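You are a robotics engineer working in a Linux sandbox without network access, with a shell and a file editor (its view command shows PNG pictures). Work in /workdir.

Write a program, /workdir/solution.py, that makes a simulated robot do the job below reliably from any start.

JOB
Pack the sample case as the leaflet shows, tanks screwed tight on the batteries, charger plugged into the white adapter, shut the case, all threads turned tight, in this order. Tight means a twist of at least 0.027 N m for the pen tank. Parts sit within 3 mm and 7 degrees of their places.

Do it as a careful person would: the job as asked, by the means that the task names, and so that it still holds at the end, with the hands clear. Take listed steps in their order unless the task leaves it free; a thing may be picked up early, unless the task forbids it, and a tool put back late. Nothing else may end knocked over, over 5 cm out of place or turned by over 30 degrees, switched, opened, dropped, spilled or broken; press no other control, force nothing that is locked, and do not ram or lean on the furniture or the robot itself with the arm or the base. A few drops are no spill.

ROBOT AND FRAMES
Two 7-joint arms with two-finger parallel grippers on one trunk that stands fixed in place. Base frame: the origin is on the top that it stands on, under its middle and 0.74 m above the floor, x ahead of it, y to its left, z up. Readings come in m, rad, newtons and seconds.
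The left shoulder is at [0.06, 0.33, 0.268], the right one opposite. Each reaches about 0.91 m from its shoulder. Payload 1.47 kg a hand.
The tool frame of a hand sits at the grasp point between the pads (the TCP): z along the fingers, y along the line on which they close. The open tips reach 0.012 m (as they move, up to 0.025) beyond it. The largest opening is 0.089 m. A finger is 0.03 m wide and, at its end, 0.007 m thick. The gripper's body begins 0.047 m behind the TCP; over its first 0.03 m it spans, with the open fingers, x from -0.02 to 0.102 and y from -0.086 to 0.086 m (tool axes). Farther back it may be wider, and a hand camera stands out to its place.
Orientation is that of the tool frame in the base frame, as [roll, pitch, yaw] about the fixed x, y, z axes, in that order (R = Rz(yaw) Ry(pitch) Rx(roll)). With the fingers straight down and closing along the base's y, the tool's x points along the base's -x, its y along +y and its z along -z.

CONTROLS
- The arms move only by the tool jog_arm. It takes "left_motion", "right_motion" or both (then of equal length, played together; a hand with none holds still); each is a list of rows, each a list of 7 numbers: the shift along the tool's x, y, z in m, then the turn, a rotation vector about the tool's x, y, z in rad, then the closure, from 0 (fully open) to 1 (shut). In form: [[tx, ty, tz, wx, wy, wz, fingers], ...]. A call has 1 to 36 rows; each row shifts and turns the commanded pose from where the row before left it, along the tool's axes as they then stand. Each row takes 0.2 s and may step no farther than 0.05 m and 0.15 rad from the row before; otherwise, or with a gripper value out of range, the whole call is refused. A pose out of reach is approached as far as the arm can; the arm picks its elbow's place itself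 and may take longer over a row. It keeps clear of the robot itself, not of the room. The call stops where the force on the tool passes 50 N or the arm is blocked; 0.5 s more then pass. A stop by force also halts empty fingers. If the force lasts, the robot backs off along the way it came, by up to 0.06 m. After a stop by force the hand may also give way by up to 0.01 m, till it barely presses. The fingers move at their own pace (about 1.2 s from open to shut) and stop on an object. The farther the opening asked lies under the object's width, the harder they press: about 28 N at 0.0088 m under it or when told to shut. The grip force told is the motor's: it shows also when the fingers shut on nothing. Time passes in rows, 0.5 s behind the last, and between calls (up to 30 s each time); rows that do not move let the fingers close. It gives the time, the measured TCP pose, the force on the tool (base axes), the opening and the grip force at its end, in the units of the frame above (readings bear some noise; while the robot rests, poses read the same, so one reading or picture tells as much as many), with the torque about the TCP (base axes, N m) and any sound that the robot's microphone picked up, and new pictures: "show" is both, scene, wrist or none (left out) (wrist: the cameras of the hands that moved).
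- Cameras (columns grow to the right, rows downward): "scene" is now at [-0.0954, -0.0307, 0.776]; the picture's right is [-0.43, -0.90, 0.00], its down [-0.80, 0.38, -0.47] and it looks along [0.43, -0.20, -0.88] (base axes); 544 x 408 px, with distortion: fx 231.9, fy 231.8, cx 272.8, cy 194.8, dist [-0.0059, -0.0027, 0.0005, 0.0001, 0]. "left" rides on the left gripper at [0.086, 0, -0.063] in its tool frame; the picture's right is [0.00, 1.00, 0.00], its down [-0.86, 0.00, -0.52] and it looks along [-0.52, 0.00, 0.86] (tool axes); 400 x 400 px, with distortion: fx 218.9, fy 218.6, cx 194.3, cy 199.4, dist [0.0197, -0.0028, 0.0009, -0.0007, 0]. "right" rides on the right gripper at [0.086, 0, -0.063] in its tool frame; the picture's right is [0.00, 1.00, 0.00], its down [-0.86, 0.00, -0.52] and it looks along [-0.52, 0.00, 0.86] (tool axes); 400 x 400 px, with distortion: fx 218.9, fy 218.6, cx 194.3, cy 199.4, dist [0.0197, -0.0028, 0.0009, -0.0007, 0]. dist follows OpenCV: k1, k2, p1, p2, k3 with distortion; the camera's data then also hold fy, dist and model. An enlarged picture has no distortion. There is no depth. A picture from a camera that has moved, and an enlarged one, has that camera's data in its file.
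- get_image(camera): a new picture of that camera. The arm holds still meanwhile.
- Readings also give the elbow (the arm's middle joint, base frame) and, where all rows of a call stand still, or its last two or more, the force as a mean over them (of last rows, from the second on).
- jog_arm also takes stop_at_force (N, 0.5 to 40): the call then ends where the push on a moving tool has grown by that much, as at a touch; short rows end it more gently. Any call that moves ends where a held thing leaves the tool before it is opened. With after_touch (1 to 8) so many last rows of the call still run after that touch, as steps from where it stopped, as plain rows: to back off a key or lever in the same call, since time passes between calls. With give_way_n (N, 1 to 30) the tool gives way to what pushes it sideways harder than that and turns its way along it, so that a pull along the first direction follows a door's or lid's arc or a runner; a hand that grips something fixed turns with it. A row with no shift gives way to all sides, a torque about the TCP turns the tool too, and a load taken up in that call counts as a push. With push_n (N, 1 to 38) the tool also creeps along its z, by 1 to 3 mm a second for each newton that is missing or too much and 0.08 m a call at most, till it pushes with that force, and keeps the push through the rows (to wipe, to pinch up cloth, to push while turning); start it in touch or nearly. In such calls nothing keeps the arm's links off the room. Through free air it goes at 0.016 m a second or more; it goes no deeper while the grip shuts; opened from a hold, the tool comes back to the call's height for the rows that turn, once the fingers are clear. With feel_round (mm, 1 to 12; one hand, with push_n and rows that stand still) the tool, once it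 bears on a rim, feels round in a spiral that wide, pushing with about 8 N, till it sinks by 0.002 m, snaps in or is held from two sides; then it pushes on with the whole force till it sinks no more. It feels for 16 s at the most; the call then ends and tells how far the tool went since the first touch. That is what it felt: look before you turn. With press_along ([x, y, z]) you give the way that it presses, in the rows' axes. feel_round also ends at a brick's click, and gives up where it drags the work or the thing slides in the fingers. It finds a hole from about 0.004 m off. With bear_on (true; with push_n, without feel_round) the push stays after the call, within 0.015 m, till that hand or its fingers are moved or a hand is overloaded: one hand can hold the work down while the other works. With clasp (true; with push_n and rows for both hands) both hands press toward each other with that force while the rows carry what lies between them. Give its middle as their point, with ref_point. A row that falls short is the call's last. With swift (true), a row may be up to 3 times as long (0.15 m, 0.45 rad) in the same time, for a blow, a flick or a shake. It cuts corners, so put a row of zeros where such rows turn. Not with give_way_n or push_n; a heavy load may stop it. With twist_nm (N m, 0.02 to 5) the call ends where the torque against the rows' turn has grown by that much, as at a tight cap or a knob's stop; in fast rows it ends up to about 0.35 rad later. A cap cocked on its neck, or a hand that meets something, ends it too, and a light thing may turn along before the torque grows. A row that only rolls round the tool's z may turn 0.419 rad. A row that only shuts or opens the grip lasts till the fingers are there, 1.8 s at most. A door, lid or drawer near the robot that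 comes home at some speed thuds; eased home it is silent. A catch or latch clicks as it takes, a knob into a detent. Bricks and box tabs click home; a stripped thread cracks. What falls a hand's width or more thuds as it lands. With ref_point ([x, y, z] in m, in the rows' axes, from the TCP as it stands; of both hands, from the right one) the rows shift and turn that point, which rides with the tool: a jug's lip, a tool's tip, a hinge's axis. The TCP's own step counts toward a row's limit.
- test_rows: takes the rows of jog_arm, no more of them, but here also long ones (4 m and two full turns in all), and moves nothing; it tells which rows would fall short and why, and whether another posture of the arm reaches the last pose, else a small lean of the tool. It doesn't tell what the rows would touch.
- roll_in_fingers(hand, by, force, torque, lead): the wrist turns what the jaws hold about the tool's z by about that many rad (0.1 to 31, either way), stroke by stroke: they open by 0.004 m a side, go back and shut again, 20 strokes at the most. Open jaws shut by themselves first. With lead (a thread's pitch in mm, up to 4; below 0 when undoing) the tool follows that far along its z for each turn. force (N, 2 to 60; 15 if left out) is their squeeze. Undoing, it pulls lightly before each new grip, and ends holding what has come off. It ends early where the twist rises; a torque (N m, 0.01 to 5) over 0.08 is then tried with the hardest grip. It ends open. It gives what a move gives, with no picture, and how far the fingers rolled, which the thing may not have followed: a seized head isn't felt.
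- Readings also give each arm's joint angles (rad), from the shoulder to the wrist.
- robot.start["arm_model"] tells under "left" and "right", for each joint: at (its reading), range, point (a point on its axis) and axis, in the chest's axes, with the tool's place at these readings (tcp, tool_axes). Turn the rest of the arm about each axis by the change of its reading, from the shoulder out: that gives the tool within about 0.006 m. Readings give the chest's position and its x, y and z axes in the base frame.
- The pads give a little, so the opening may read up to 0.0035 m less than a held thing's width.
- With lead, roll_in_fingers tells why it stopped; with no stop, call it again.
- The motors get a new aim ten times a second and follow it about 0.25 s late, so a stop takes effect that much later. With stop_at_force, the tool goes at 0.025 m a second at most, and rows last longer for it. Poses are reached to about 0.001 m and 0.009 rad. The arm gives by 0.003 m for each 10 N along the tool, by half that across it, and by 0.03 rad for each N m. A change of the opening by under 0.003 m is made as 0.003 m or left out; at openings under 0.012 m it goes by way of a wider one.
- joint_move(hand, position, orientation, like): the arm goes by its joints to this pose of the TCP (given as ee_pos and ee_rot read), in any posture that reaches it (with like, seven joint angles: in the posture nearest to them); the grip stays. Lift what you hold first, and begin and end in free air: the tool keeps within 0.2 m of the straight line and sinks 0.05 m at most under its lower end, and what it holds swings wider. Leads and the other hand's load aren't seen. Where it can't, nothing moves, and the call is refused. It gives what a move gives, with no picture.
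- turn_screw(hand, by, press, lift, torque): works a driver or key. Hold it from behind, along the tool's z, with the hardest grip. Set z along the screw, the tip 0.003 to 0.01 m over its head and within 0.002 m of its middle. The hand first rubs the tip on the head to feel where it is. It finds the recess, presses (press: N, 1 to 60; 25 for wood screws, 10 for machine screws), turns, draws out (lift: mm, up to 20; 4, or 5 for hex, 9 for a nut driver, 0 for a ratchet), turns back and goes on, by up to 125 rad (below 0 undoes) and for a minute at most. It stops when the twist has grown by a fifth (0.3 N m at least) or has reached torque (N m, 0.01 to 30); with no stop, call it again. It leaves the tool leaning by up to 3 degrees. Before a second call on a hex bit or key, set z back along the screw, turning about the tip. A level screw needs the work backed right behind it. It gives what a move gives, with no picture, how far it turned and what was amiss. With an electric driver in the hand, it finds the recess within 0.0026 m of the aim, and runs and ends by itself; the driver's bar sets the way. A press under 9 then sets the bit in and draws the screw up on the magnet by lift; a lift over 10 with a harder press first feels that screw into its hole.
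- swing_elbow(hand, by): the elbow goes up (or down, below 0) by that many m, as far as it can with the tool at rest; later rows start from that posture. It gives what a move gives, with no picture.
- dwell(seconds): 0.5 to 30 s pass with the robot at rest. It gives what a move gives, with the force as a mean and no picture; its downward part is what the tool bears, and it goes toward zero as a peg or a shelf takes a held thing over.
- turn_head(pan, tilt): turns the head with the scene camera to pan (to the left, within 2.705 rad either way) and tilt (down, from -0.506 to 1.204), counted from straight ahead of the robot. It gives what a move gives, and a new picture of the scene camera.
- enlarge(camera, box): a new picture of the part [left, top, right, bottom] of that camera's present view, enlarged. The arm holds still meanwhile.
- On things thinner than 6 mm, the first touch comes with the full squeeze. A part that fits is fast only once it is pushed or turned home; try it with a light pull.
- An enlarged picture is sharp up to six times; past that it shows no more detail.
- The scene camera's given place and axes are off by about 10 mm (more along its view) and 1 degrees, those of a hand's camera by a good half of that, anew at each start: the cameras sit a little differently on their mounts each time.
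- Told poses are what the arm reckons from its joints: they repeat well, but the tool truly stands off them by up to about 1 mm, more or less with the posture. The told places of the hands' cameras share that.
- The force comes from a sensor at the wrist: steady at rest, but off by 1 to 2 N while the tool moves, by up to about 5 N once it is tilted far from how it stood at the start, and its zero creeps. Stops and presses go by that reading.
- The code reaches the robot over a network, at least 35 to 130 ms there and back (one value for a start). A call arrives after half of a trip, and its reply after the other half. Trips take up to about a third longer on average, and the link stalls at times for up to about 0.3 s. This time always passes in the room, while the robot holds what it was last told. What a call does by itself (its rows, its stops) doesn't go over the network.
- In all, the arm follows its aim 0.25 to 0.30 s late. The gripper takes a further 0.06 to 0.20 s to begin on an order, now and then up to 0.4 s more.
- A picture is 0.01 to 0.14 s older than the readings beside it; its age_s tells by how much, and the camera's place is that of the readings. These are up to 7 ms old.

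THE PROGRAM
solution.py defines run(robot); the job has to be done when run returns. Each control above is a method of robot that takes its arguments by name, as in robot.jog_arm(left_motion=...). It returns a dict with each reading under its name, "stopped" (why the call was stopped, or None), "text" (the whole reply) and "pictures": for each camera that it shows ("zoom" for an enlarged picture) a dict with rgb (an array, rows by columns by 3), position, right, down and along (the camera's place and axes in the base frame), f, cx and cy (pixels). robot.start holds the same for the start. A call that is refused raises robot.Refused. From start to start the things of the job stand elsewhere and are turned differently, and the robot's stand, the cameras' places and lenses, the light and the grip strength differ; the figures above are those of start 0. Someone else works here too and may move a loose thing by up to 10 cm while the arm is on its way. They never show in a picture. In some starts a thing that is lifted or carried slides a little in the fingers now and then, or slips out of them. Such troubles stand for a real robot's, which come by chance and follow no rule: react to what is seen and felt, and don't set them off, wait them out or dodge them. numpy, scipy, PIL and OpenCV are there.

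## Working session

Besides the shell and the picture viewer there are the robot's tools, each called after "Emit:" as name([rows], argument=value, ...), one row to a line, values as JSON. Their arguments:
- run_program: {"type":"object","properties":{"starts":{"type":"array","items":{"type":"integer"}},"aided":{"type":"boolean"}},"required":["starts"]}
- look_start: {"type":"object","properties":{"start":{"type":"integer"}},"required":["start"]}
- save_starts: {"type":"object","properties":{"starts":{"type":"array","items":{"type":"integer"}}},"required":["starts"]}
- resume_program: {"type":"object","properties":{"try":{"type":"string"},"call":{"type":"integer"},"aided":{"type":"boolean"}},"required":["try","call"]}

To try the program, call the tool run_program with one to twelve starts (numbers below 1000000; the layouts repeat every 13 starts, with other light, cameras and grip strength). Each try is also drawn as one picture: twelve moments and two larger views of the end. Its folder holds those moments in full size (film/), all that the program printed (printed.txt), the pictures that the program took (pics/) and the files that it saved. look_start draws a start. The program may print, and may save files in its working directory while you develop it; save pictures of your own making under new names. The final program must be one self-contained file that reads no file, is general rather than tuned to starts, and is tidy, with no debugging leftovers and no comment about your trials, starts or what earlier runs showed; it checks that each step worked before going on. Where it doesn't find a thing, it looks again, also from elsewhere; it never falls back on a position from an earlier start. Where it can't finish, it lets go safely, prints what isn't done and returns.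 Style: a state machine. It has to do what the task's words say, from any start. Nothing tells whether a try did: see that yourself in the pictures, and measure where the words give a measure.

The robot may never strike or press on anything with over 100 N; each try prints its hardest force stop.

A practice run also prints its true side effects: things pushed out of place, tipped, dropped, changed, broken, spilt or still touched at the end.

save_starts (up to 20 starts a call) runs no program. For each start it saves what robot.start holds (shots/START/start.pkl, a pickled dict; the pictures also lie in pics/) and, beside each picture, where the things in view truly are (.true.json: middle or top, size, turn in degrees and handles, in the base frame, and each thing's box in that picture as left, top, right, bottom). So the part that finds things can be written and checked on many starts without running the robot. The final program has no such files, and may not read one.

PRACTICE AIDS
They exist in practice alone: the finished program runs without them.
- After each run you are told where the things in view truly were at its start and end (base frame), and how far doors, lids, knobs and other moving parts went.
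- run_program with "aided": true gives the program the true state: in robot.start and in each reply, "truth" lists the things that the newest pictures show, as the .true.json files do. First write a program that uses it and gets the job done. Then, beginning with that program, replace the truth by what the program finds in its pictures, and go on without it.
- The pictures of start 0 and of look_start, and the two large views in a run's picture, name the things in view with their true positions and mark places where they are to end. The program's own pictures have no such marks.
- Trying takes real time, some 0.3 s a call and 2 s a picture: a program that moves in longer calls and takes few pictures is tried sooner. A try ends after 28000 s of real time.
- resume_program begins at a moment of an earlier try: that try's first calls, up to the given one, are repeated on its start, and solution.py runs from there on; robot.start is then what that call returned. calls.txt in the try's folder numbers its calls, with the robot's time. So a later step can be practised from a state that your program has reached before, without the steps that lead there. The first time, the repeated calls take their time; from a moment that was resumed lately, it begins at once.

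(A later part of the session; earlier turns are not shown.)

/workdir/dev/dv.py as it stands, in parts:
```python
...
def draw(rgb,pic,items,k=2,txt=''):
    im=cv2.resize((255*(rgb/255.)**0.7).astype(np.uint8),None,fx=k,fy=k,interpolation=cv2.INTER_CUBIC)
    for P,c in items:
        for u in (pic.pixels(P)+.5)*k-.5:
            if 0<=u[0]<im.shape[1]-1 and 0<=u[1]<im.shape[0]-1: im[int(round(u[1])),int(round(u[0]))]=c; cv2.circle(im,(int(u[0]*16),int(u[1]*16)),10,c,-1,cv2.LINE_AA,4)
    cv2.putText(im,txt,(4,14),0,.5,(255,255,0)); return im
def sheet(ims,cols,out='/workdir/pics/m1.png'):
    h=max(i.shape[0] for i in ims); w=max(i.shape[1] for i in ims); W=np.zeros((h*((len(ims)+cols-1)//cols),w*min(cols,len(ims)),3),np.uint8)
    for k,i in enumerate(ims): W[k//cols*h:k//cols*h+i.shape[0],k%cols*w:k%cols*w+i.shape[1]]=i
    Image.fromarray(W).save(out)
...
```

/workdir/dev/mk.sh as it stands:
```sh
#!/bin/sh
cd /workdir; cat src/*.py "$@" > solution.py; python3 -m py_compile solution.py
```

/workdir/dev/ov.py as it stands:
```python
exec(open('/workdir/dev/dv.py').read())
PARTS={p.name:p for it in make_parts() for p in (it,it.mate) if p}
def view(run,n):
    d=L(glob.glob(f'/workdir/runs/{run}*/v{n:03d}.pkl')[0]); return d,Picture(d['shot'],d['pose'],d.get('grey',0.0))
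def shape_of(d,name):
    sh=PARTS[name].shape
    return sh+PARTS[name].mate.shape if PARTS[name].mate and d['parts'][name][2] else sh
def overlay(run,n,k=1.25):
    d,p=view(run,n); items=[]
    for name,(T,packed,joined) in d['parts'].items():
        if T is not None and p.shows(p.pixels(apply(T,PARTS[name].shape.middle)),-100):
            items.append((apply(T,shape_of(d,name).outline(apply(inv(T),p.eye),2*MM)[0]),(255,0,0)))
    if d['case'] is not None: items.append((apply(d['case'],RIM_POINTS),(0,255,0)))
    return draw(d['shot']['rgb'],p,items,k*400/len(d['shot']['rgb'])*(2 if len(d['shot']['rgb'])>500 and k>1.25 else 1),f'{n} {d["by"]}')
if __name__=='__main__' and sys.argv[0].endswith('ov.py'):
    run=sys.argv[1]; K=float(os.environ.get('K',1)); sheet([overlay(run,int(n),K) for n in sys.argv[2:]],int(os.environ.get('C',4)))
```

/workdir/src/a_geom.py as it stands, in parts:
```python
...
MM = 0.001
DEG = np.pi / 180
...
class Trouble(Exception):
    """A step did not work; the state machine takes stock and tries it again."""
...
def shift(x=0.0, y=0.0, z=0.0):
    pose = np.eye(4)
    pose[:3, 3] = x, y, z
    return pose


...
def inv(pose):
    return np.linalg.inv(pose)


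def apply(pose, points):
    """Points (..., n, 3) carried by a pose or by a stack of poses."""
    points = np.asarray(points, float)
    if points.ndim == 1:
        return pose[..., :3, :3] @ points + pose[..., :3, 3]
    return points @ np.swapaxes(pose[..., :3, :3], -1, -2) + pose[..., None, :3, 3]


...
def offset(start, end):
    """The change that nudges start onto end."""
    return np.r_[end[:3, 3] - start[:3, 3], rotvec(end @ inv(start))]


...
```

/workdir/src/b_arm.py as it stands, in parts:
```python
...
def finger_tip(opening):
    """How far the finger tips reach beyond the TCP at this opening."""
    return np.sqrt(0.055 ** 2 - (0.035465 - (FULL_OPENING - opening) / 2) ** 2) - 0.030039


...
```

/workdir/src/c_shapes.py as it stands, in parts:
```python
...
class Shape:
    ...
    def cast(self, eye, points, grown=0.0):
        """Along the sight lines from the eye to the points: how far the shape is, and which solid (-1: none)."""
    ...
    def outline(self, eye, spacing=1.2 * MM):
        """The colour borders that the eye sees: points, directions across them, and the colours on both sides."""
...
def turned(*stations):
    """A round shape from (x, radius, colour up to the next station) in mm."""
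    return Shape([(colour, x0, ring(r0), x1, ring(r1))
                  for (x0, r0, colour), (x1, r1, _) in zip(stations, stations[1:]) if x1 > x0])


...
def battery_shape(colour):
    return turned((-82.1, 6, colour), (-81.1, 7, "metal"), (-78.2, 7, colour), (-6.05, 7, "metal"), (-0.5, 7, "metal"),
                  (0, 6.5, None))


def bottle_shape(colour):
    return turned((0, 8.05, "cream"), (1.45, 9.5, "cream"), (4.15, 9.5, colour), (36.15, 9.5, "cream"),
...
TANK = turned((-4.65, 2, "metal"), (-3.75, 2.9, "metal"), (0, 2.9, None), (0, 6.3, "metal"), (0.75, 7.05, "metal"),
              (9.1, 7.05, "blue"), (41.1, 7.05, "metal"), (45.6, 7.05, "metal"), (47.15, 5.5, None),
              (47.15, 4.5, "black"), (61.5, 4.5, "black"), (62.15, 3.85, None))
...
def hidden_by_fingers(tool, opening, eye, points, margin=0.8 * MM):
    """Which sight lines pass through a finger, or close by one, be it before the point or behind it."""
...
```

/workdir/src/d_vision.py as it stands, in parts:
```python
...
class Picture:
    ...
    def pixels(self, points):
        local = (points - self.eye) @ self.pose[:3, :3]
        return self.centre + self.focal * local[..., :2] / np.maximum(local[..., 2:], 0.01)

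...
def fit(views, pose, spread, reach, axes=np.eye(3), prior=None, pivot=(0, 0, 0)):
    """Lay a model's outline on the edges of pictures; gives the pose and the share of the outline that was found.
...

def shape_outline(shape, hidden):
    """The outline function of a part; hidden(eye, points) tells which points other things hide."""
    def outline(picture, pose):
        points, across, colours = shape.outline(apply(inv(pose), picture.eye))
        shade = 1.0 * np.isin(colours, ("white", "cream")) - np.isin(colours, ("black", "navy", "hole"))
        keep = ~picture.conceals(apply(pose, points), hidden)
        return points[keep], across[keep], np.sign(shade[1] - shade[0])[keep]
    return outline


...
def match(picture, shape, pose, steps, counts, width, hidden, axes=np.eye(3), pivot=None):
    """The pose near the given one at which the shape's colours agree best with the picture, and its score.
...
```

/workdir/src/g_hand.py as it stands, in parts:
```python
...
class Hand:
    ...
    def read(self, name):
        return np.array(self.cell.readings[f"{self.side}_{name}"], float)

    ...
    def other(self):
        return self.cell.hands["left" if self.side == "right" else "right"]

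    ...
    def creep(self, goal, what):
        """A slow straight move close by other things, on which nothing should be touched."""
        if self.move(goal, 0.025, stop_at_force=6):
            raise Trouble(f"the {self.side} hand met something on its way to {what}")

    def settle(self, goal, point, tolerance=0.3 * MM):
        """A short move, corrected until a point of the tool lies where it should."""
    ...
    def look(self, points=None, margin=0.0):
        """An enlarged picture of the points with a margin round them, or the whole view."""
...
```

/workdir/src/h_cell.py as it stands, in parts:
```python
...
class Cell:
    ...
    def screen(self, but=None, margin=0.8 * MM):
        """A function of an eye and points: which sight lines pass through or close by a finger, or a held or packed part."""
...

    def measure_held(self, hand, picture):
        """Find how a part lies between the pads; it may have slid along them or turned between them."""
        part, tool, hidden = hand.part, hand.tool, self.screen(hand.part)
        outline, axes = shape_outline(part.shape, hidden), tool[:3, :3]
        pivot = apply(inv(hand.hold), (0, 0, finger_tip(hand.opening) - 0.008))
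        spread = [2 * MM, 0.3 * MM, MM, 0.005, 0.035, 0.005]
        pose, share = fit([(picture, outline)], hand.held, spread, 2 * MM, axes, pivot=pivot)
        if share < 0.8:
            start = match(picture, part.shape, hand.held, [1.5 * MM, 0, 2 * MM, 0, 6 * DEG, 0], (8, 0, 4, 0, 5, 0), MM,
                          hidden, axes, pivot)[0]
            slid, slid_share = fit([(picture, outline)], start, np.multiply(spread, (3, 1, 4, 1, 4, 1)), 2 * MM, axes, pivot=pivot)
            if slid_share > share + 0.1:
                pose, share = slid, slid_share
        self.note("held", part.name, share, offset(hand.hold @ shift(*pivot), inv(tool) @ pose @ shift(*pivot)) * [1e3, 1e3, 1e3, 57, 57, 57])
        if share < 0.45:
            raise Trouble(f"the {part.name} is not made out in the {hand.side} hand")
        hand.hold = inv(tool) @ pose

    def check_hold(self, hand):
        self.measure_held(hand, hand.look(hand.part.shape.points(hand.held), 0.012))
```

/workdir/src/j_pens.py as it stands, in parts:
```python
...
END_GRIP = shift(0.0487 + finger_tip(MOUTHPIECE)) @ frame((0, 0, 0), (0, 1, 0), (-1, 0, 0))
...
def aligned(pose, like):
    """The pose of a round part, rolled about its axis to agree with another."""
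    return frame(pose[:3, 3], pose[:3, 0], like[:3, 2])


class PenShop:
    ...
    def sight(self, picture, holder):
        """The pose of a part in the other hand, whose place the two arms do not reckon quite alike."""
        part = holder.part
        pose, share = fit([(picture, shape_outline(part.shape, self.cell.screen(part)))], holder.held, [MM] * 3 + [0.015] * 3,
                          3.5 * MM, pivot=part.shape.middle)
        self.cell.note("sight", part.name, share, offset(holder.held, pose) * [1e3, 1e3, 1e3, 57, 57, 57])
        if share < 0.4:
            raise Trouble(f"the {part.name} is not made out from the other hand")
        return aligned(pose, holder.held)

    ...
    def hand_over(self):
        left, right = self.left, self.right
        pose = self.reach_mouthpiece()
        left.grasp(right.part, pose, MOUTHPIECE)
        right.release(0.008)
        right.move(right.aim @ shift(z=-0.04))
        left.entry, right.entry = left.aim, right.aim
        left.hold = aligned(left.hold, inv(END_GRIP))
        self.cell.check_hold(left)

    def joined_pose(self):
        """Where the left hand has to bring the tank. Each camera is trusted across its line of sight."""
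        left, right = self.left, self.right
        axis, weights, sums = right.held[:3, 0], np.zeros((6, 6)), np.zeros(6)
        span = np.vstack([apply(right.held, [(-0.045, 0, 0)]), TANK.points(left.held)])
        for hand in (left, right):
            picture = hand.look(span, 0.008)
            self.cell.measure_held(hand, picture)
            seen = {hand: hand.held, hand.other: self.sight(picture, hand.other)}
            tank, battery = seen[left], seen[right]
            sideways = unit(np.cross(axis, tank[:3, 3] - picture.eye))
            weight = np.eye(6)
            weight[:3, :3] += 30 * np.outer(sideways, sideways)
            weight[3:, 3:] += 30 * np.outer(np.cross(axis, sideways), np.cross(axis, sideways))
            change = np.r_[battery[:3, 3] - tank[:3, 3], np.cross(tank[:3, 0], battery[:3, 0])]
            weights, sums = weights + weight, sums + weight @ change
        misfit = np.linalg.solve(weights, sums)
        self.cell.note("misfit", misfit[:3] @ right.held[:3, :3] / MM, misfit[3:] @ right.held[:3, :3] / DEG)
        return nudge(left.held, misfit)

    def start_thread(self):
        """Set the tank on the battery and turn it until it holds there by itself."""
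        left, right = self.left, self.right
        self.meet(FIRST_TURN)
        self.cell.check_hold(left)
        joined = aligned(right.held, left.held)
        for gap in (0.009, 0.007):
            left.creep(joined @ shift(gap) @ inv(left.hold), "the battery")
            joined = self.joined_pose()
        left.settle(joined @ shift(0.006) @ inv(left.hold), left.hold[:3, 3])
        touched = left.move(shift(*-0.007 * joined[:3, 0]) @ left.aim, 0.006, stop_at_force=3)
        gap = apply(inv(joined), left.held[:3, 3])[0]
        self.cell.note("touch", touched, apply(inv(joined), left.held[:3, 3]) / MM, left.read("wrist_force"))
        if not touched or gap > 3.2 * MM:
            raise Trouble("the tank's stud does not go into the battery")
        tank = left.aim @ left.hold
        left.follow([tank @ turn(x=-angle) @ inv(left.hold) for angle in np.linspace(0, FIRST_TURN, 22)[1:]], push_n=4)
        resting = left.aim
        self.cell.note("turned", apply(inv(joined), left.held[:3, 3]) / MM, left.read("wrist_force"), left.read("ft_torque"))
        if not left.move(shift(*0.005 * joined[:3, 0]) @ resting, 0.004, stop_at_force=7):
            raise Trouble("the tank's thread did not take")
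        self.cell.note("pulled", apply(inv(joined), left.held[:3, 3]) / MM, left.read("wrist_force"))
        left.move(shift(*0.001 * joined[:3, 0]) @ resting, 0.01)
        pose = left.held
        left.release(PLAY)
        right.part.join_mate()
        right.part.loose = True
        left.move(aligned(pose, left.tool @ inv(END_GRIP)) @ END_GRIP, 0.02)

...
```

```bash
cd /workdir && cat runs/021_start3/log.txt | cut -c1-170 | head -150
```

```text
SET_UP  [call 0, t 0, real 0]
SURVEY  [call 15, t 18, real 14]
    v9 find purple battery [0.67 0.29 0.19]
    v9 find tank 1 [0.76 0.73 0.17 0.12 0.12]
    v9 find tank 2 [0.73 0.17 0.12 0.12 0.12]
    v9 find red bottle [0.81 0.74 0.54 0.35]
    v9 find yellow bottle [0.86 0.46 0.44 0.43 0.26]
    v9 find green bottle [0.8  0.67 0.38 0.33 0.03]
    v9 find brown bottle [0.81 0.37 0.32 0.15]
    v9 find tin [0.8]
    v9 find white battery [0.79 0.51 0.18 0.18 0.17]
    v9 find car adapter [0.65 0.6  0.16 0.13 0.09]
    v9 find charger [0.25 0.2  0.18 0.16 0.15]
    v9 find white adapter [0.84 0.32 0.14 0.1  0.1 ]
    v9 find coil 1 [0.66 0.65 0.51 0.09 0.04]
    v9 find coil 2 [0.65 0.51 0.09 0.04 0.04]
    v9 find coil 3 [0.51 0.09 0.09 0.04 0.04]
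SEARCH  [call 36, t 36, real 53]
    v10 find charger [0.72 0.12 0.09 0.08]
PICK tank 1 [call 45, t 66, real 69]
    v10 pick tank 1 right 0 1.57
    v11 resting tank 1 0.92 0.89
HAND_OVER tank 1 [call 55, t 82, real 80]
    v12 held tank 1 0.87 [-0.14  0.01  0.69  0.01 -1.84 -0.04]
    v13 sight tank 1 0.98 [-0.23  1.02  0.4  -0.26 -0.55  0.2 ]
    v14 held tank 1 0.88 [-0.89  0.05  0.96  0.07  0.83  0.04]
PICK white battery [call 70, t 99, real 97]
    v14 pick white battery right 0 1.89
    v15 resting white battery 0.94 0.88
START_THREAD white battery [call 83, t 120, real 111]
    v16 held white battery 0.83 [-0.18  0.02  0.64 -0.07 -0.74  0.11]
    v17 held tank 1 0.87 [-0.1  -0.    0.08 -0.21  0.12  0.04]
    v18 held tank 1 0.89 [ 0.08 -0.03 -0.04 -0.06 -0.17  0.05]
    v18 sight white battery 0.35 [-0.18 -0.57  0.64  1.11  0.14  0.06]
  TROUBLE the white battery is not made out from the other hand [call 92]
RECOVER white battery [call 92, t 131, real 123]
START_THREAD white battery [call 96, t 135, real 125]
    v19 held white battery 0.83 [-0.05  0.1   0.03 -0.05  0.01  0.05]
    v20 held tank 1 0.87 [-0.09  0.02  0.03 -0.1   0.14  0.03]
    v21 held tank 1 0.86 [-0.97  0.02  0.78  0.03  1.81  0.04]
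    v21 sight white battery 0.28 [-0.64 -0.84  0.64  1.15 -0.09  0.15]
  TROUBLE the white battery is not made out from the other hand [call 105]
RECOVER white battery [call 105, t 148, real 136]
START_THREAD white battery [call 109, t 152, real 140]
    v22 held white battery 0.8 [ 0.   -0.01 -0.01  0.    0.04 -0.04]
    v23 held tank 1 0.86 [ 0.99 -0.02 -0.74 -0.13 -1.78  0.03]
    v24 held tank 1 0.82 [-0.96 -0.    0.75  0.    1.82  0.04]
    v24 sight white battery 0.33 [-0.99 -0.84  0.42  1.06 -0.03  0.3 ]
  TROUBLE the white battery is not made out from the other hand [call 118]
RECOVER white battery [call 118, t 165, real 162]
START_THREAD white battery [call 122, t 169, real 167]
    v25 held white battery 0.8 [-0.09 -0.02  0.13  0.   -0.14 -0.04]
    v26 held tank 1 0.88 [ 1.03  0.02  0.62  0.19 -1.22  0.02]
    v27 held tank 1 0.87 [-0.97  0.01  0.73  0.    1.73  0.05]
    v27 sight white battery 0.41 [ 0.12 -0.57  0.95  1.33  0.19  0.02]
    v28 held white battery 0.65 [-0.03 -0.25  0.12  0.12 -5.05 -0.11]
    v28 sight tank 1 0.88 [ 0.68  0.28  0.61 -0.37 -0.95  1.58]
    v28 misfit [-8.82 -0.09  0.02] [-0.06 -0.86  0.45]
    v29 held tank 1 0.92 [ 0.45 -0.   -0.32  0.03 -0.76  0.05]
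    v29 sight white battery 0.14 [-1.22 -2.07  1.83  2.04 -0.23  0.24]
  TROUBLE the white battery is not made out from the other hand [call 134]
RECOVER white battery [call 134, t 182, real 188]
START_THREAD white battery [call 138, t 186, real 194]
    v30 held white battery 0.61 [-0.72  0.17  0.77 -0.15  1.17  0.24]
    v31 held tank 1 0.82 [-0.73 -0.    0.53 -0.16  1.27  0.05]
    v32 held tank 1 0.86 [-0.63  0.    0.45  0.03  1.26  0.05]
    v32 sight white battery 0.0 [ 0.  0.  0.  0. -0. -0.]
  TROUBLE the white battery is not made out from the other hand [call 147]
    sample case [ -0.73  -1.52 -13.15] 84.0 0
FINISH white battery [call 147, t 198, real 216]
```

```bash
cd /workdir && K=1.2 C=4 python3 dev/ov.py 021 12 13 14 16 17 18 27 28
```

```text
(no output)
```

View /workdir/pics/m1.png

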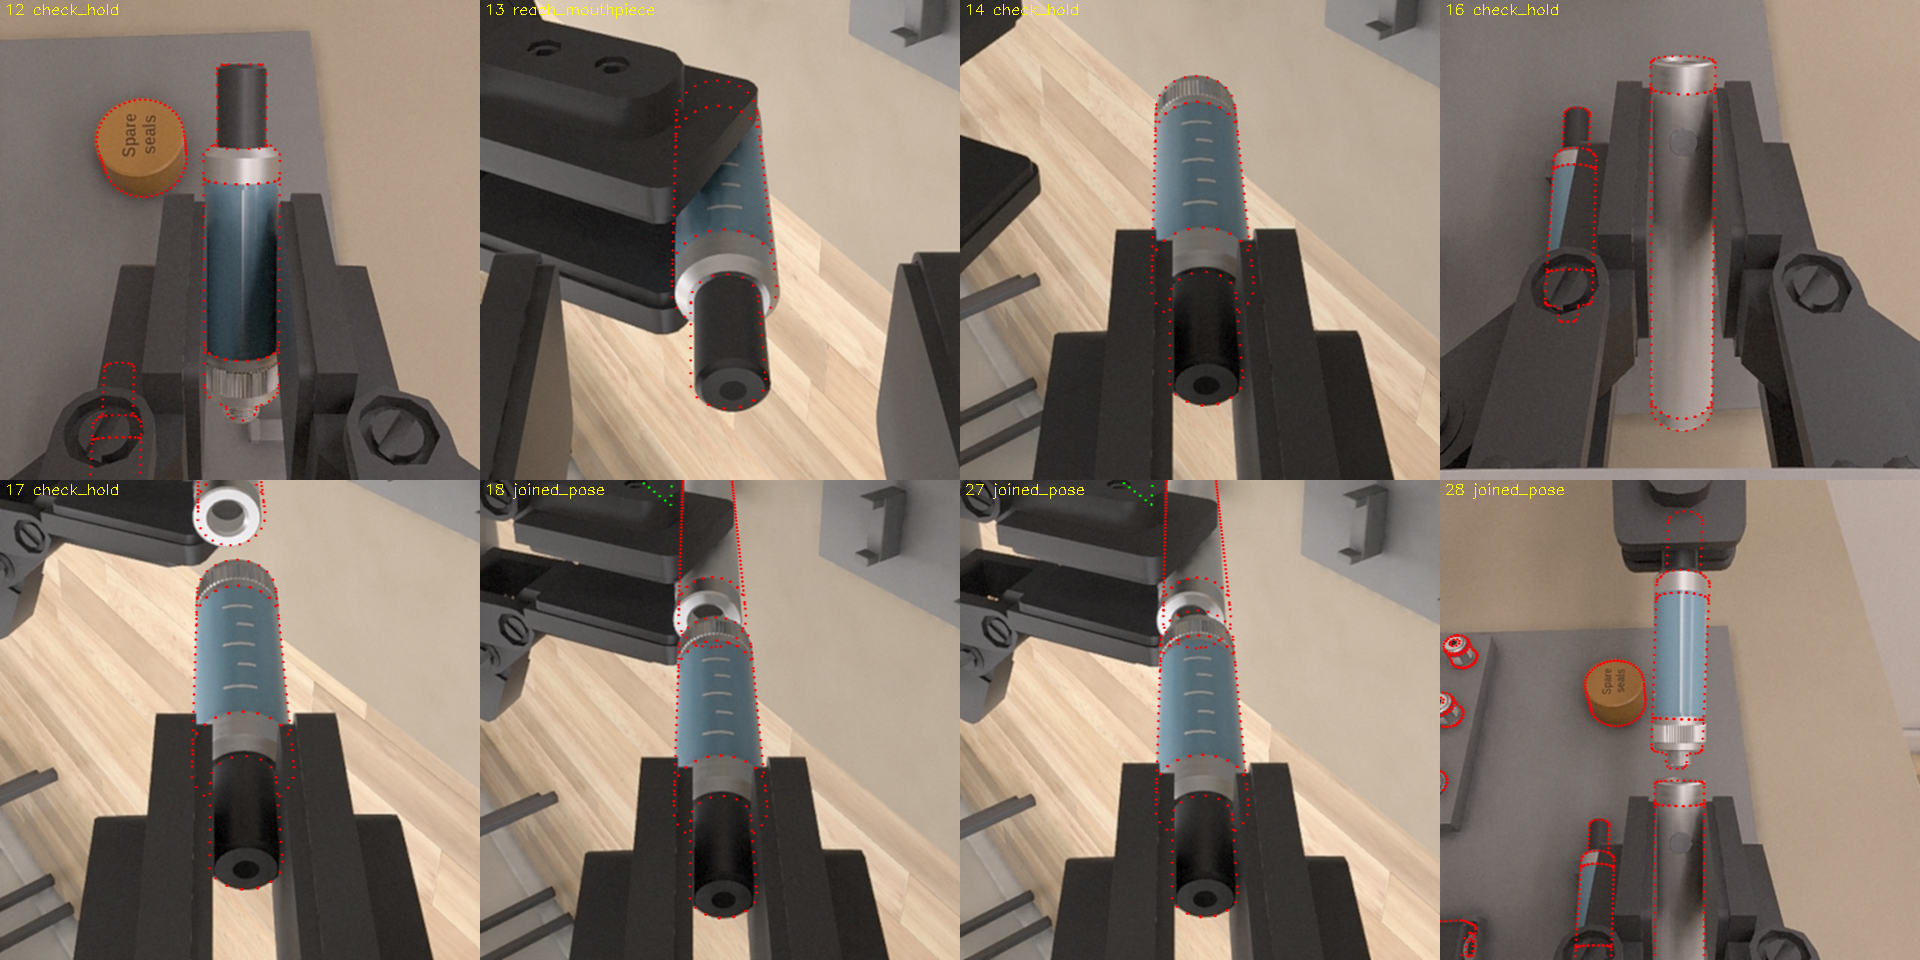

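```bash
cd /workdir && cat > dev/t15.py <<'E'
exec(open('/workdir/dev/ov.py').read())
def scr(d,skip):
    def hidden(eye,P):
        b=[hidden_by_fingers(t,o,eye,P) for t,o,_,_ in d['hands'].values()]
        for t,o,n,h in d['hands'].values():
            if n and n!=skip: Ti=inv(t@h); b.append(shape_of(d,n).cast(apply(Ti,eye),apply(Ti,P),.8*MM)[1]>=0)
        return np.any(b,0)
    return hidden
if __name__=='__main__' and sys.argv[0].endswith('t15.py'):
  ims=[]
  for n in (20,21):
    d,p=view('021',n); t,o,name,h=d['hands']['left']; T=t@h
    P=apply(T,TANK.outline(apply(inv(T),p.eye),1*MM)[0]); im=draw(d['shot']['rgb'],p,[(P,(255,0,0))],4)
    u=(p.pixels(apply(T,(0.03,0,0)))*4).astype(int); ims.append(im[max(u[1]-480,0):u[1]+720,u[0]-250:u[0]+250])
  d,p=view('021',20); ims.append(draw(d['shot']['rgb'],p,[],4)[:1200,550:1050])
  sheet(ims,3)
E
python3 dev/t15.py
```

```text
(no output)
```

View /workdir/pics/m1.png

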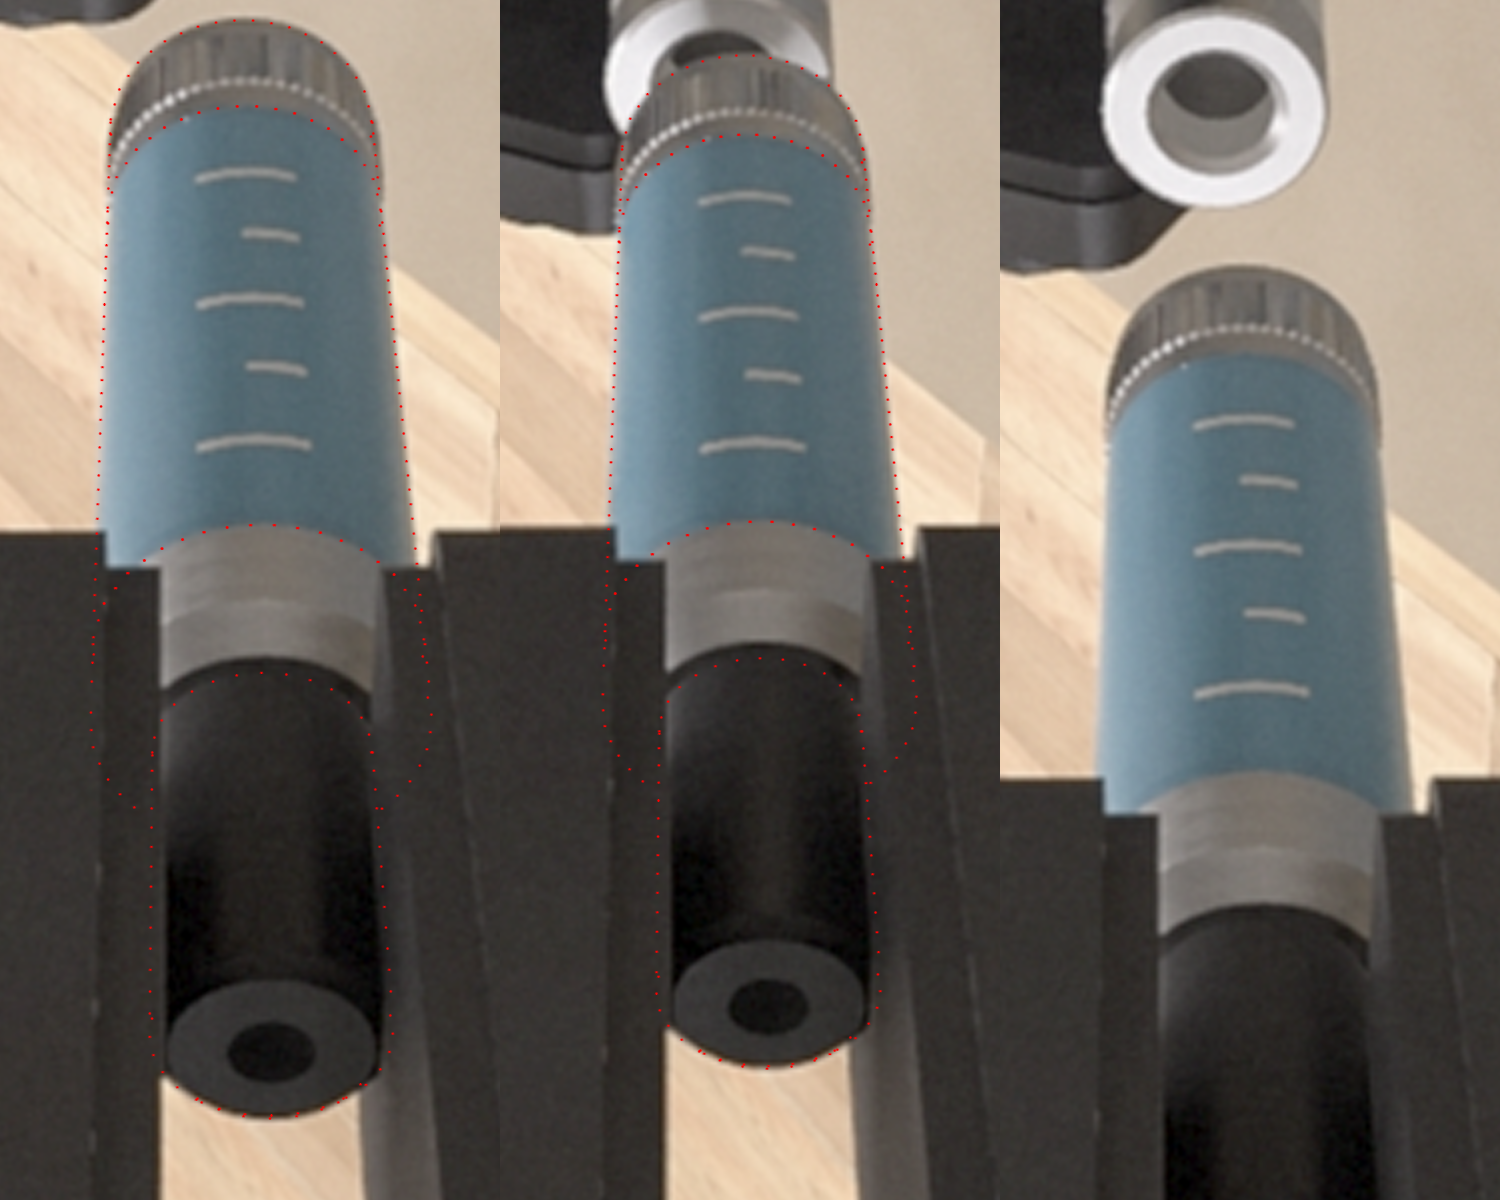

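```bash
cd /workdir && cat > dev/t16.py <<'E'
exec(open('/workdir/dev/t15.py').read())
def tank(r): return turned((-4.65, 2, "metal"), (-3.75, 2.9, "metal"), (0, 2.9, None), (0, 6.3, "metal"), (0.75, 7.05, "metal"),
              (9.1, 7.05, "blue"), (41.1, 7.05, "metal"), (45.6, 7.05, "metal"), (47.15, 5.5, None),(47.1,r,"black"),(47.2,r,None),
              (47.15, 4.5, "black"), (61.5, 4.5, "black"), (62.15, 3.85, None))
for r in (4.5,4.9,5.1,5.3,5.5):
  sh=tank(r); print(r)
  for n in (14,17,18,20,21,27):
    d,p=view('021',n); t,o,name,h=d['hands']['left']; T=t@inv(END_GRIP); piv=apply(END_GRIP,(0,0,finger_tip(o)-.008))
    P,s=fit([(p,shape_outline(sh,scr(d,name)))],T,[2*MM,.3*MM,MM,.005,.035,.005],2*MM,t[:3,:3],pivot=piv)
    print('  ',n,round(s,2),(offset(inv(t)@T@shift(*piv),inv(t)@P@shift(*piv))*[1e3,1e3,1e3,57,57,57]).round(2))
E
python3 dev/t16.py
```

```text
4.5
   14 0.89 [-0.69  0.04  1.01  0.07  0.84  0.04]
   17 0.88 [-0.73  0.04  1.05 -0.15  0.93  0.04]
   18 0.89 [-0.65  0.02  1.   -0.2   0.74  0.05]
   20 0.85 [-0.76  0.05  1.05 -0.28  0.9   0.03]
   21 0.88 [-0.87  0.05  1.16 -0.27  1.19  0.05]
   27 0.89 [-1.08  0.05  2.73 -0.19  2.34  0.06]
4.9
   14 0.82 [-0.67  0.04  0.99  0.06  0.82  0.04]
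   17 0.82 [-0.71  0.03  1.03 -0.15  0.91  0.04]
   18 0.81 [-0.65  0.01  1.   -0.2   0.75  0.05]
   20 0.82 [-0.73  0.05  1.03 -0.28  0.89  0.03]
   21 0.8 [-1.66  0.08  1.82 -0.22  2.71  0.05]
   27 0.78 [ 0.25 -0.01  1.6  -0.3  -0.06  0.04]
5.1
   14 0.83 [-0.66  0.04  0.99  0.06  0.81  0.04]
   17 0.81 [-0.69  0.04  1.01 -0.14  0.9   0.03]
   18 0.81 [-0.59  0.01  0.95 -0.21  0.7   0.04]
   20 0.82 [-0.71  0.04  1.01 -0.29  0.87  0.03]
   21 0.8 [-1.58  0.07  1.75 -0.24  2.56  0.05]
   27 0.76 [-0.    0.    1.81 -0.28  0.46  0.04]
5.3
   14 0.94 [-0.52  0.02  0.89  0.04  0.71  0.04]
   17 0.92 [-0.58  0.03  0.93 -0.16  0.82  0.04]
   18 0.98 [-0.38 -0.01  0.79 -0.24  0.53  0.04]
   20 0.92 [-0.62  0.04  0.95 -0.29  0.81  0.03]
   21 0.93 [-0.39  0.02  0.78 -0.32  0.34  0.04]
   27 0.88 [ 0.79 -0.02  1.14 -0.31 -0.89  0.03]
5.5
   14 0.94 [-0.79  0.05  1.08  0.07  0.91  0.03]
   17 0.92 [-0.8   0.04  1.09 -0.15  0.97  0.04]
   18 0.97 [-0.73  0.01  1.06 -0.2   0.82  0.05]
   20 0.93 [-0.84  0.04  1.11 -0.29  0.96  0.03]
   21 0.97 [-1.44  0.05  1.65 -0.28  2.27  0.06]
   27 0.96 [-0.95  0.05  2.61 -0.19  2.04  0.06]
```

```bash
cd /workdir && cat > dev/ed.py <<'E'
def sub(f,a,b,n=1):
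    f='/workdir/'+f; s=open(f).read(); assert s.count(a)>=1,(f,a); open(f,'w').write(s.replace(a,b) if n==0 else s.replace(a,b,n))
def between(f,a,b,new):
    f='/workdir/'+f; s=open(f).read(); i=s.index(a); j=s.index(b,i+1) if b else len(s); open(f,'w').write(s[:i]+new+s[j:])
E
python3 - <<'E'
exec(open('/workdir/dev/ed.py').read())
sub('src/c_shapes.py','(47.15, 5.5, None),\n              (47.15, 4.5, "black")','(47.15, 5.45, "black"), (47.2, 5.4, None),\n              (47.15, 4.5, "black")')
sub('src/c_shapes.py','(0, 6.5, None))\n\n\ndef bottle','(0, 6.5, None), (-1, 4.2, "hole"), (0.03, 4.2, None))\n\n\ndef bottle')
sub('src/c_shapes.py','for (x0, r0, colour), (x1, r1, _) in zip(stations, stations[1:]) if x1 > x0])','for (x0, r0, colour), (x1, r1, _) in zip(stations, stations[1:]) if colour])')
sub('src/c_shapes.py','''A round shape from (x, radius, colour up to the next station) in mm.''','''A round shape from stations (x, radius, colour up to the next station or None) in mm.''')
sub('src/d_vision.py','''def shape_outline(shape, hidden):
    """The outline function of a part; hidden(eye, points) tells which points other things hide."""''','''def shape_outline(shape, hidden, light=("white", "cream")):
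    """The outline function of a part; hidden(eye, points) tells which points other things hide."""''')
sub('src/d_vision.py','np.isin(colours, ("white", "cream"))','np.isin(colours, light)')
between('src/h_cell.py','    def measure_held','    def check_hold','''    def measure_held(self, hand, picture):
        """Find how a part lies between the pads. The camera tells poorly how it is tilted, so that has to be plain."""
        part, tool, hidden = hand.part, hand.tool, self.screen(hand.part)
        views, axes = [(picture, shape_outline(part.shape, hidden, ("cream",)))], tool[:3, :3]
        pivot = apply(inv(hand.hold), (0, 0, finger_tip(hand.opening) - 0.008))
        pose, share = fit(views, hand.held, [2 * MM, 0.3 * MM, MM, 0.005, 0.003, 0.005], 2 * MM, axes, pivot=pivot)
        still = share
        starts = [hand.held]
        if share < 0.8:
            starts.append(match(picture, part.shape, hand.held, [1.5 * MM, 0, 2 * MM, 0, 6 * DEG, 0], (8, 0, 4, 0, 5, 0), MM,
                                hidden, axes, pivot)[0])
        for start in starts:
            slid, slid_share = fit(views, start, [4 * MM, 0.3 * MM, 3 * MM, 0.005, 0.1, 0.005], 2 * MM, axes, pivot=pivot)
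            self.note("   slid?", slid_share, offset(hand.hold @ shift(*pivot), inv(tool) @ slid @ shift(*pivot)) * [1e3, 1e3, 1e3, 57, 57, 57])
            if slid_share > share + 0.08:
                pose, share = slid, slid_share
        self.note("held", part.name, still, share, offset(hand.hold @ shift(*pivot), inv(tool) @ pose @ shift(*pivot)) * [1e3, 1e3, 1e3, 57, 57, 57])
        if share < 0.45:
            raise Trouble(f"the {part.name} is not made out in the {hand.side} hand")
        hand.hold = inv(tool) @ pose

''')
sub('src/j_pens.py','shape_outline(part.shape, self.cell.screen(part))','shape_outline(part.shape, self.cell.screen(part), ())')
between('src/j_pens.py','        span = np.vstack','            sideways','''        for hand in (left, right):
            self.cell.check_hold(hand)
        for hand, length in ((left, -0.05), (right, 0.05)):
            picture = hand.look(apply(hand.other.held, [(0, 0, 0), (length, 0, 0)]), 0.016)
            seen = {hand: hand.held, hand.other: self.sight(picture, hand.other)}
            tank, battery = seen[left], seen[right]
''')
between('src/j_pens.py','        self.cell.check_hold(left)\n        joined = aligned','        left.settle(joined @ shift(0.006)','''        joined = aligned(right.held, left.held)
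        for _ in range(3):
            left.creep(joined @ shift(0.022) @ inv(left.hold), "the battery")
            guess, joined = joined, self.joined_pose()
            if np.linalg.norm(offset(guess, joined) / ([2 * MM] * 3 + [3 * DEG] * 3)) < 1:
                break
''')
E
grep -n "None" src/c_shapes.py | head -20; dev/mk.sh dev/probe.py
```

```text
6:def ring(half_y, half_z=None, corner=None):
8:    half_z = half_y if half_z is None else half_z
9:    corner = min(half_y, half_z) if corner is None else corner
21:    return corners[leg + 1] - unit(legs)[leg] * (ends[leg] - run)[:, None], unit(legs)[leg]
50:        room = (self.planes[..., 3] + grown - self.planes[..., :3] @ eye).astype(np.float32)[..., None]
85:    """A round shape from stations (x, radius, colour up to the next station or None) in mm."""
100:                  (0, 6.5, None), (-1, 4.2, "hole"), (0.03, 4.2, None))
105:                  (39.6, 9.5, "cream"), (42.1, 7.3, colour), (59.5, 7.3, colour), (62.1, 4.9, None))
108:TANK = turned((-4.65, 2, "metal"), (-3.75, 2.9, "metal"), (0, 2.9, None), (0, 6.3, "metal"), (0.75, 7.05, "metal"),
109:              (9.1, 7.05, "blue"), (41.1, 7.05, "metal"), (45.6, 7.05, "metal"), (47.15, 5.45, "black"), (47.2, 5.4, None),
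110:              (47.15, 4.5, "black"), (61.5, 4.5, "black"), (62.15, 3.85, None))
112:                     (19.1, 12.45, "black"), (20.1, 11.45, None), (20.1, 9.5, "black"), (52.2, 9.5, "black"),
113:                     (55.3, 6.8, None), (55.3, 2.4, "metal"), (57.5, 2.4, "metal"), (58, 1.9, None))
114:CHARGER = (block("black", -33.65, 0, 9.9, 6.9, 2.5) + turned((-34.05, 5.55, "metal"), (-33, 5.55, None))
115:           + turned((-34.1, 3.35, "black"), (-33, 3.35, None))
119:TIN = turned((0, 15.2, "orange"), (0.5, 15.7, "orange"), (18.9, 15.7, "orange"), (19.9, 14.7, None))
120:COIL = (turned((0, 6, "outside"), (8, 6, None), (9.7, 7.2, "metal"), (9.8, 7.2, None), (9.8, 6.47, "metal"),
121:               (19.1, 6.47, None), (19.1, 6.65, "navy"), (20.6, 6.65, None), (20.6, 6.47, "white"), (21.1, 6.47, "white"),
122:               (22, 5.55, None)) + turned((21, 2.53, "black"), (22.05, 2.53, None)))
```

Emit:
run_program(starts=[3], aided=true)

```text
start 3: the program ran to its end; ended at 256 s after 197 calls; force stops 0; side effects: sc tank is still touched; picture: runs/022_start3/film.png
truly, at the start (base frame, m): sample case middle [0.281, -0.243, 0.013], turned 84.0 degrees; white pen battery middle [0.332, -0.58, 0.02], turned 152.0 degrees; purple pen battery middle [0.288, -0.557, 0.02], turned 152.0 degrees; tobacco sample bottle middle [0.167, -0.549, 0.02], turned -118.0 degrees; menthol sample bottle middle [0.214, -0.461, 0.02], turned -118.0 degrees; vanilla sample bottle middle [0.143, -0.593, 0.02], turned -118.0 degrees; cherry sample bottle middle [0.19, -0.505, 0.02], turned -118.0 degrees; white mains adapter middle [0.162, -0.039, 0.02], turned 92.0 degrees; car adapter middle [0.153, 0.06, 0.02], turned -178.0 degrees; spare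 coil middle [0.221, 0.039, 0.02], turned 92.0 degrees; spare coil middle [0.22, 0.079, 0.02], turned 92.0 degrees; spare coil middle [0.218, 0.119, 0.02], turned 92.0 degrees; seal tin middle [0.307, 0.097, 0.014], turned 92.0 degrees; pen tank middle [0.356, -0.013, 0.02], turned -178.0 degrees; pen tank middle [0.306, -0.015, 0.02], turned -178.0 degrees; plug-in charger middle [0.236, -0.036, 0.02], turned 92.0 degrees
truly, at the end (base frame, m): sample case middle [0.281, -0.243, 0.013], turned 84.0 degrees; white pen battery middle [0.319, -0.743, 0.007], turned 89.0 degrees; purple pen battery middle [0.288, -0.557, 0.02], turned 152.0 degrees; tobacco sample bottle middle [0.167, -0.549, 0.02], turned -118.0 degrees; menthol sample bottle middle [0.214, -0.461, 0.02], turned -118.0 degrees; vanilla sample bottle middle [0.143, -0.593, 0.02], turned -118.0 degrees; cherry sample bottle middle [0.19, -0.505, 0.02], turned -118.0 degrees; white mains adapter middle [0.162, -0.039, 0.02], turned 92.0 degrees; car adapter middle [0.153, 0.06, 0.02], turned -178.0 degrees; spare coil middle [0.221, 0.039, 0.02], turned 92.0 degrees; spare coil middle [0.22, 0.079, 0.02], turned 92.0 degrees; spare coil middle [0.218, 0.119, 0.02], turned 92.0 degrees; seal tin middle [0.307, 0.097, 0.014], turned 92.0 degrees; pen tank middle [0.293, 0.036, 0.011], turned -114.0 degrees; pen tank middle [0.41, 0.24, 0.113], turned 0.0 degrees; plug-in charger middle [0.236, -0.036, 0.02], turned 92.0 degrees
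START_THREAD: the tank's thread did not take
START_THREAD: the tank 1 slipped out of the left hand
PICK: the white battery is not where it was
PICK: the white battery is not where it was
PICK: the white battery is not where it was
Not done: the white battery is not packed; the purple battery is not packed; the car adapter is not packed; the charger is not packed; the red bottle is not packed; the yellow bottle is not packed; the green bottle is not packed; the brown bottle is not packed; the tin is not packed; the coil 1 is not packed; the coil 2 is not packed; the coil 3 is not packed; the case is not shut
```

```bash
cd /workdir && cat runs/022_start3/log.txt | grep -v "slid?" | cut -c1-150 | head -150
```

```text
SET_UP  [call 0, t 0, real 0]
SURVEY  [call 15, t 19, real 18]
    v9 find purple battery [0.68 0.36 0.22]
    v9 find tank 1 [0.75 0.7  0.15 0.15 0.13]
    v9 find tank 2 [0.7  0.15 0.15 0.13 0.11]
    v9 find red bottle [0.82 0.73 0.5  0.34]
    v9 find yellow bottle [0.87 0.45 0.44 0.42 0.27]
    v9 find green bottle [0.78 0.66 0.38 0.35 0.07]
    v9 find brown bottle [0.8  0.33 0.33 0.13 0.11]
    v9 find tin [0.81]
    v9 find white battery [0.76 0.52 0.25 0.17 0.14]
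    v9 find car adapter [0.63 0.43 0.12 0.11 0.11]
    v9 find charger [0.61 0.23 0.21 0.19 0.17]
    v9 find white adapter [0.86 0.38 0.19 0.15 0.13]
    v9 find coil 1 [0.67 0.61 0.56 0.09 0.04]
    v9 find coil 2 [0.61 0.56 0.09 0.04 0.04]
    v9 find coil 3 [0.56 0.09 0.04 0.04 0.03]
PICK tank 1 [call 36, t 34, real 59]
    v9 pick tank 1 right 0 1.28
    v10 resting tank 1 0.91 0.88
HAND_OVER tank 1 [call 48, t 74, real 88]
    v11 held tank 1 0.87 0.87 [-0.42 -0.04  0.13  0.03  0.01 -0.07]
    v12 sight tank 1 0.84 [-0.35  0.94  0.49 -0.02 -0.05  0.44]
    v13 held tank 1 0.94 0.94 [-0.47  0.02  0.35 -0.09  0.31  0.03]
PICK white battery [call 63, t 91, real 108]
    v13 pick white battery right 0 1.85
    v14 resting white battery 0.94 0.85
START_THREAD white battery [call 75, t 108, real 127]
    v15 held white battery 0.79 0.79 [-0.1  -0.01 -0.08  0.01 -0.   -0.04]
    v16 held tank 1 0.93 0.93 [-0.22  0.    0.2  -0.11  0.15  0.04]
    v17 held white battery 0.8 0.8 [-0.03 -0.03  0.02  0.    0.01 -0.03]
    v18 sight white battery 0.81 [ 0.2   0.2  -0.03  0.38  0.57 -0.74]
    v19 sight tank 1 0.81 [ 0.24 -0.41 -0.68  0.52 -0.17  0.12]
    v19 misfit [-21.79   0.84  -0.5 ] [-0.   -0.48 -0.33]
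    v19 touch True [ 0.26 -0.25 -0.16] [ 0.4  0.3 -0.2]
    v19 turned [-2.18 -0.33 -0.55] [-0.1  3.5  2.4] [-0.17 -0.05 -0.06]
  TROUBLE the tank's thread did not take [call 93]
RECOVER white battery [call 93, t 133, real 163]
START_THREAD white battery [call 97, t 141, real 176]
    v20 held white battery 0.7 0.81 [ 0.24  0.05  0.73  0.08 -1.7  -0.21]
    [103] stop joint_move: stopped (left hand): the held thing left the tool; the commanded pose is now the measured one
  TROUBLE the tank 1 slipped out of the left hand [call 103]
RECOVER white battery [call 103, t 152, real 189]
SEARCH white battery [call 105, t 154, real 190]
    v21 find tank 1 [0.59 0.5  0.2  0.02]
PICK tank 1 [call 117, t 167, real 207]
    v21 pick tank 1 right 0 1.3
    [119] heard thud
    v22 resting tank 1 0.9 0.88
HAND_OVER tank 1 [call 128, t 183, real 221]
    v23 held tank 1 0.88 0.88 [ 0.22  0.01 -0.02  0.02  0.07 -0.06]
    v24 sight tank 1 0.85 [-0.51  0.99  0.6   0.17  0.01  0.22]
    v25 held tank 1 0.94 0.94 [-0.31  0.02  0.32  0.08  0.32  0.03]
PICK white battery [call 148, t 205, real 251]
    v25 pick white battery right 0 1.88
    v26 resting white battery 0.38 0.12
  TROUBLE the white battery is not where it was [call 155]
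RECOVER white battery [call 155, t 217, real 267]
SEARCH white battery [call 158, t 221, real 271]
    v27 find white battery [0.43 0.17 0.13 0.07]
    v28 find white battery [0.17 0.12 0.1  0.09]
    v29 find white battery [0.6  0.22 0.21 0.12]
PICK white battery [call 177, t 234, real 299]
    v29 pick white battery right 0 1.96
    v30 resting white battery 0.9 0.43
  TROUBLE the white battery is not where it was [call 181]
RECOVER white battery [call 181, t 240, real 306]
SEARCH white battery [call 184, t 243, real 309]
    v31 find white battery [0.52 0.25 0.25 0.13]
PICK white battery [call 191, t 247, real 319]
    v31 pick white battery right 0 1.99
    v32 resting white battery 0.9 0.4
  TROUBLE the white battery is not where it was [call 195]
    sample case [ -1.14  -1.68 -13.11] 84.0 0
FINISH white battery [call 195, t 253, real 327]
```

```bash
cd /workdir && K=1.0 C=4 python3 dev/ov.py 022 18 19 20 21 && sed -n 86,106p runs/022_start3/calls.txt | cut -c1-420
```

```text
86 119.6 s enlarge
87 120.9 s jog_arm
88 121.8 s jog_arm
89 122.6 s jog_arm
90 123.5 s jog_arm
91 125.7 s jog_arm
92 130.6 s jog_arm
93 132.6 s jog_arm
94 133.5 s jog_arm
95 139.4 s jog_arm
96 140.2 s jog_arm
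97 141.3 s jog_arm
98 143.6 s joint_move
99 145.9 s joint_move
100 147.1 s joint_move
101 147.2 s enlarge
102 149.6 s joint_move
103 152.0 s joint_move
104 152.8 s jog_arm
105 153.7 s jog_arm
106 155.1 s joint_move
```

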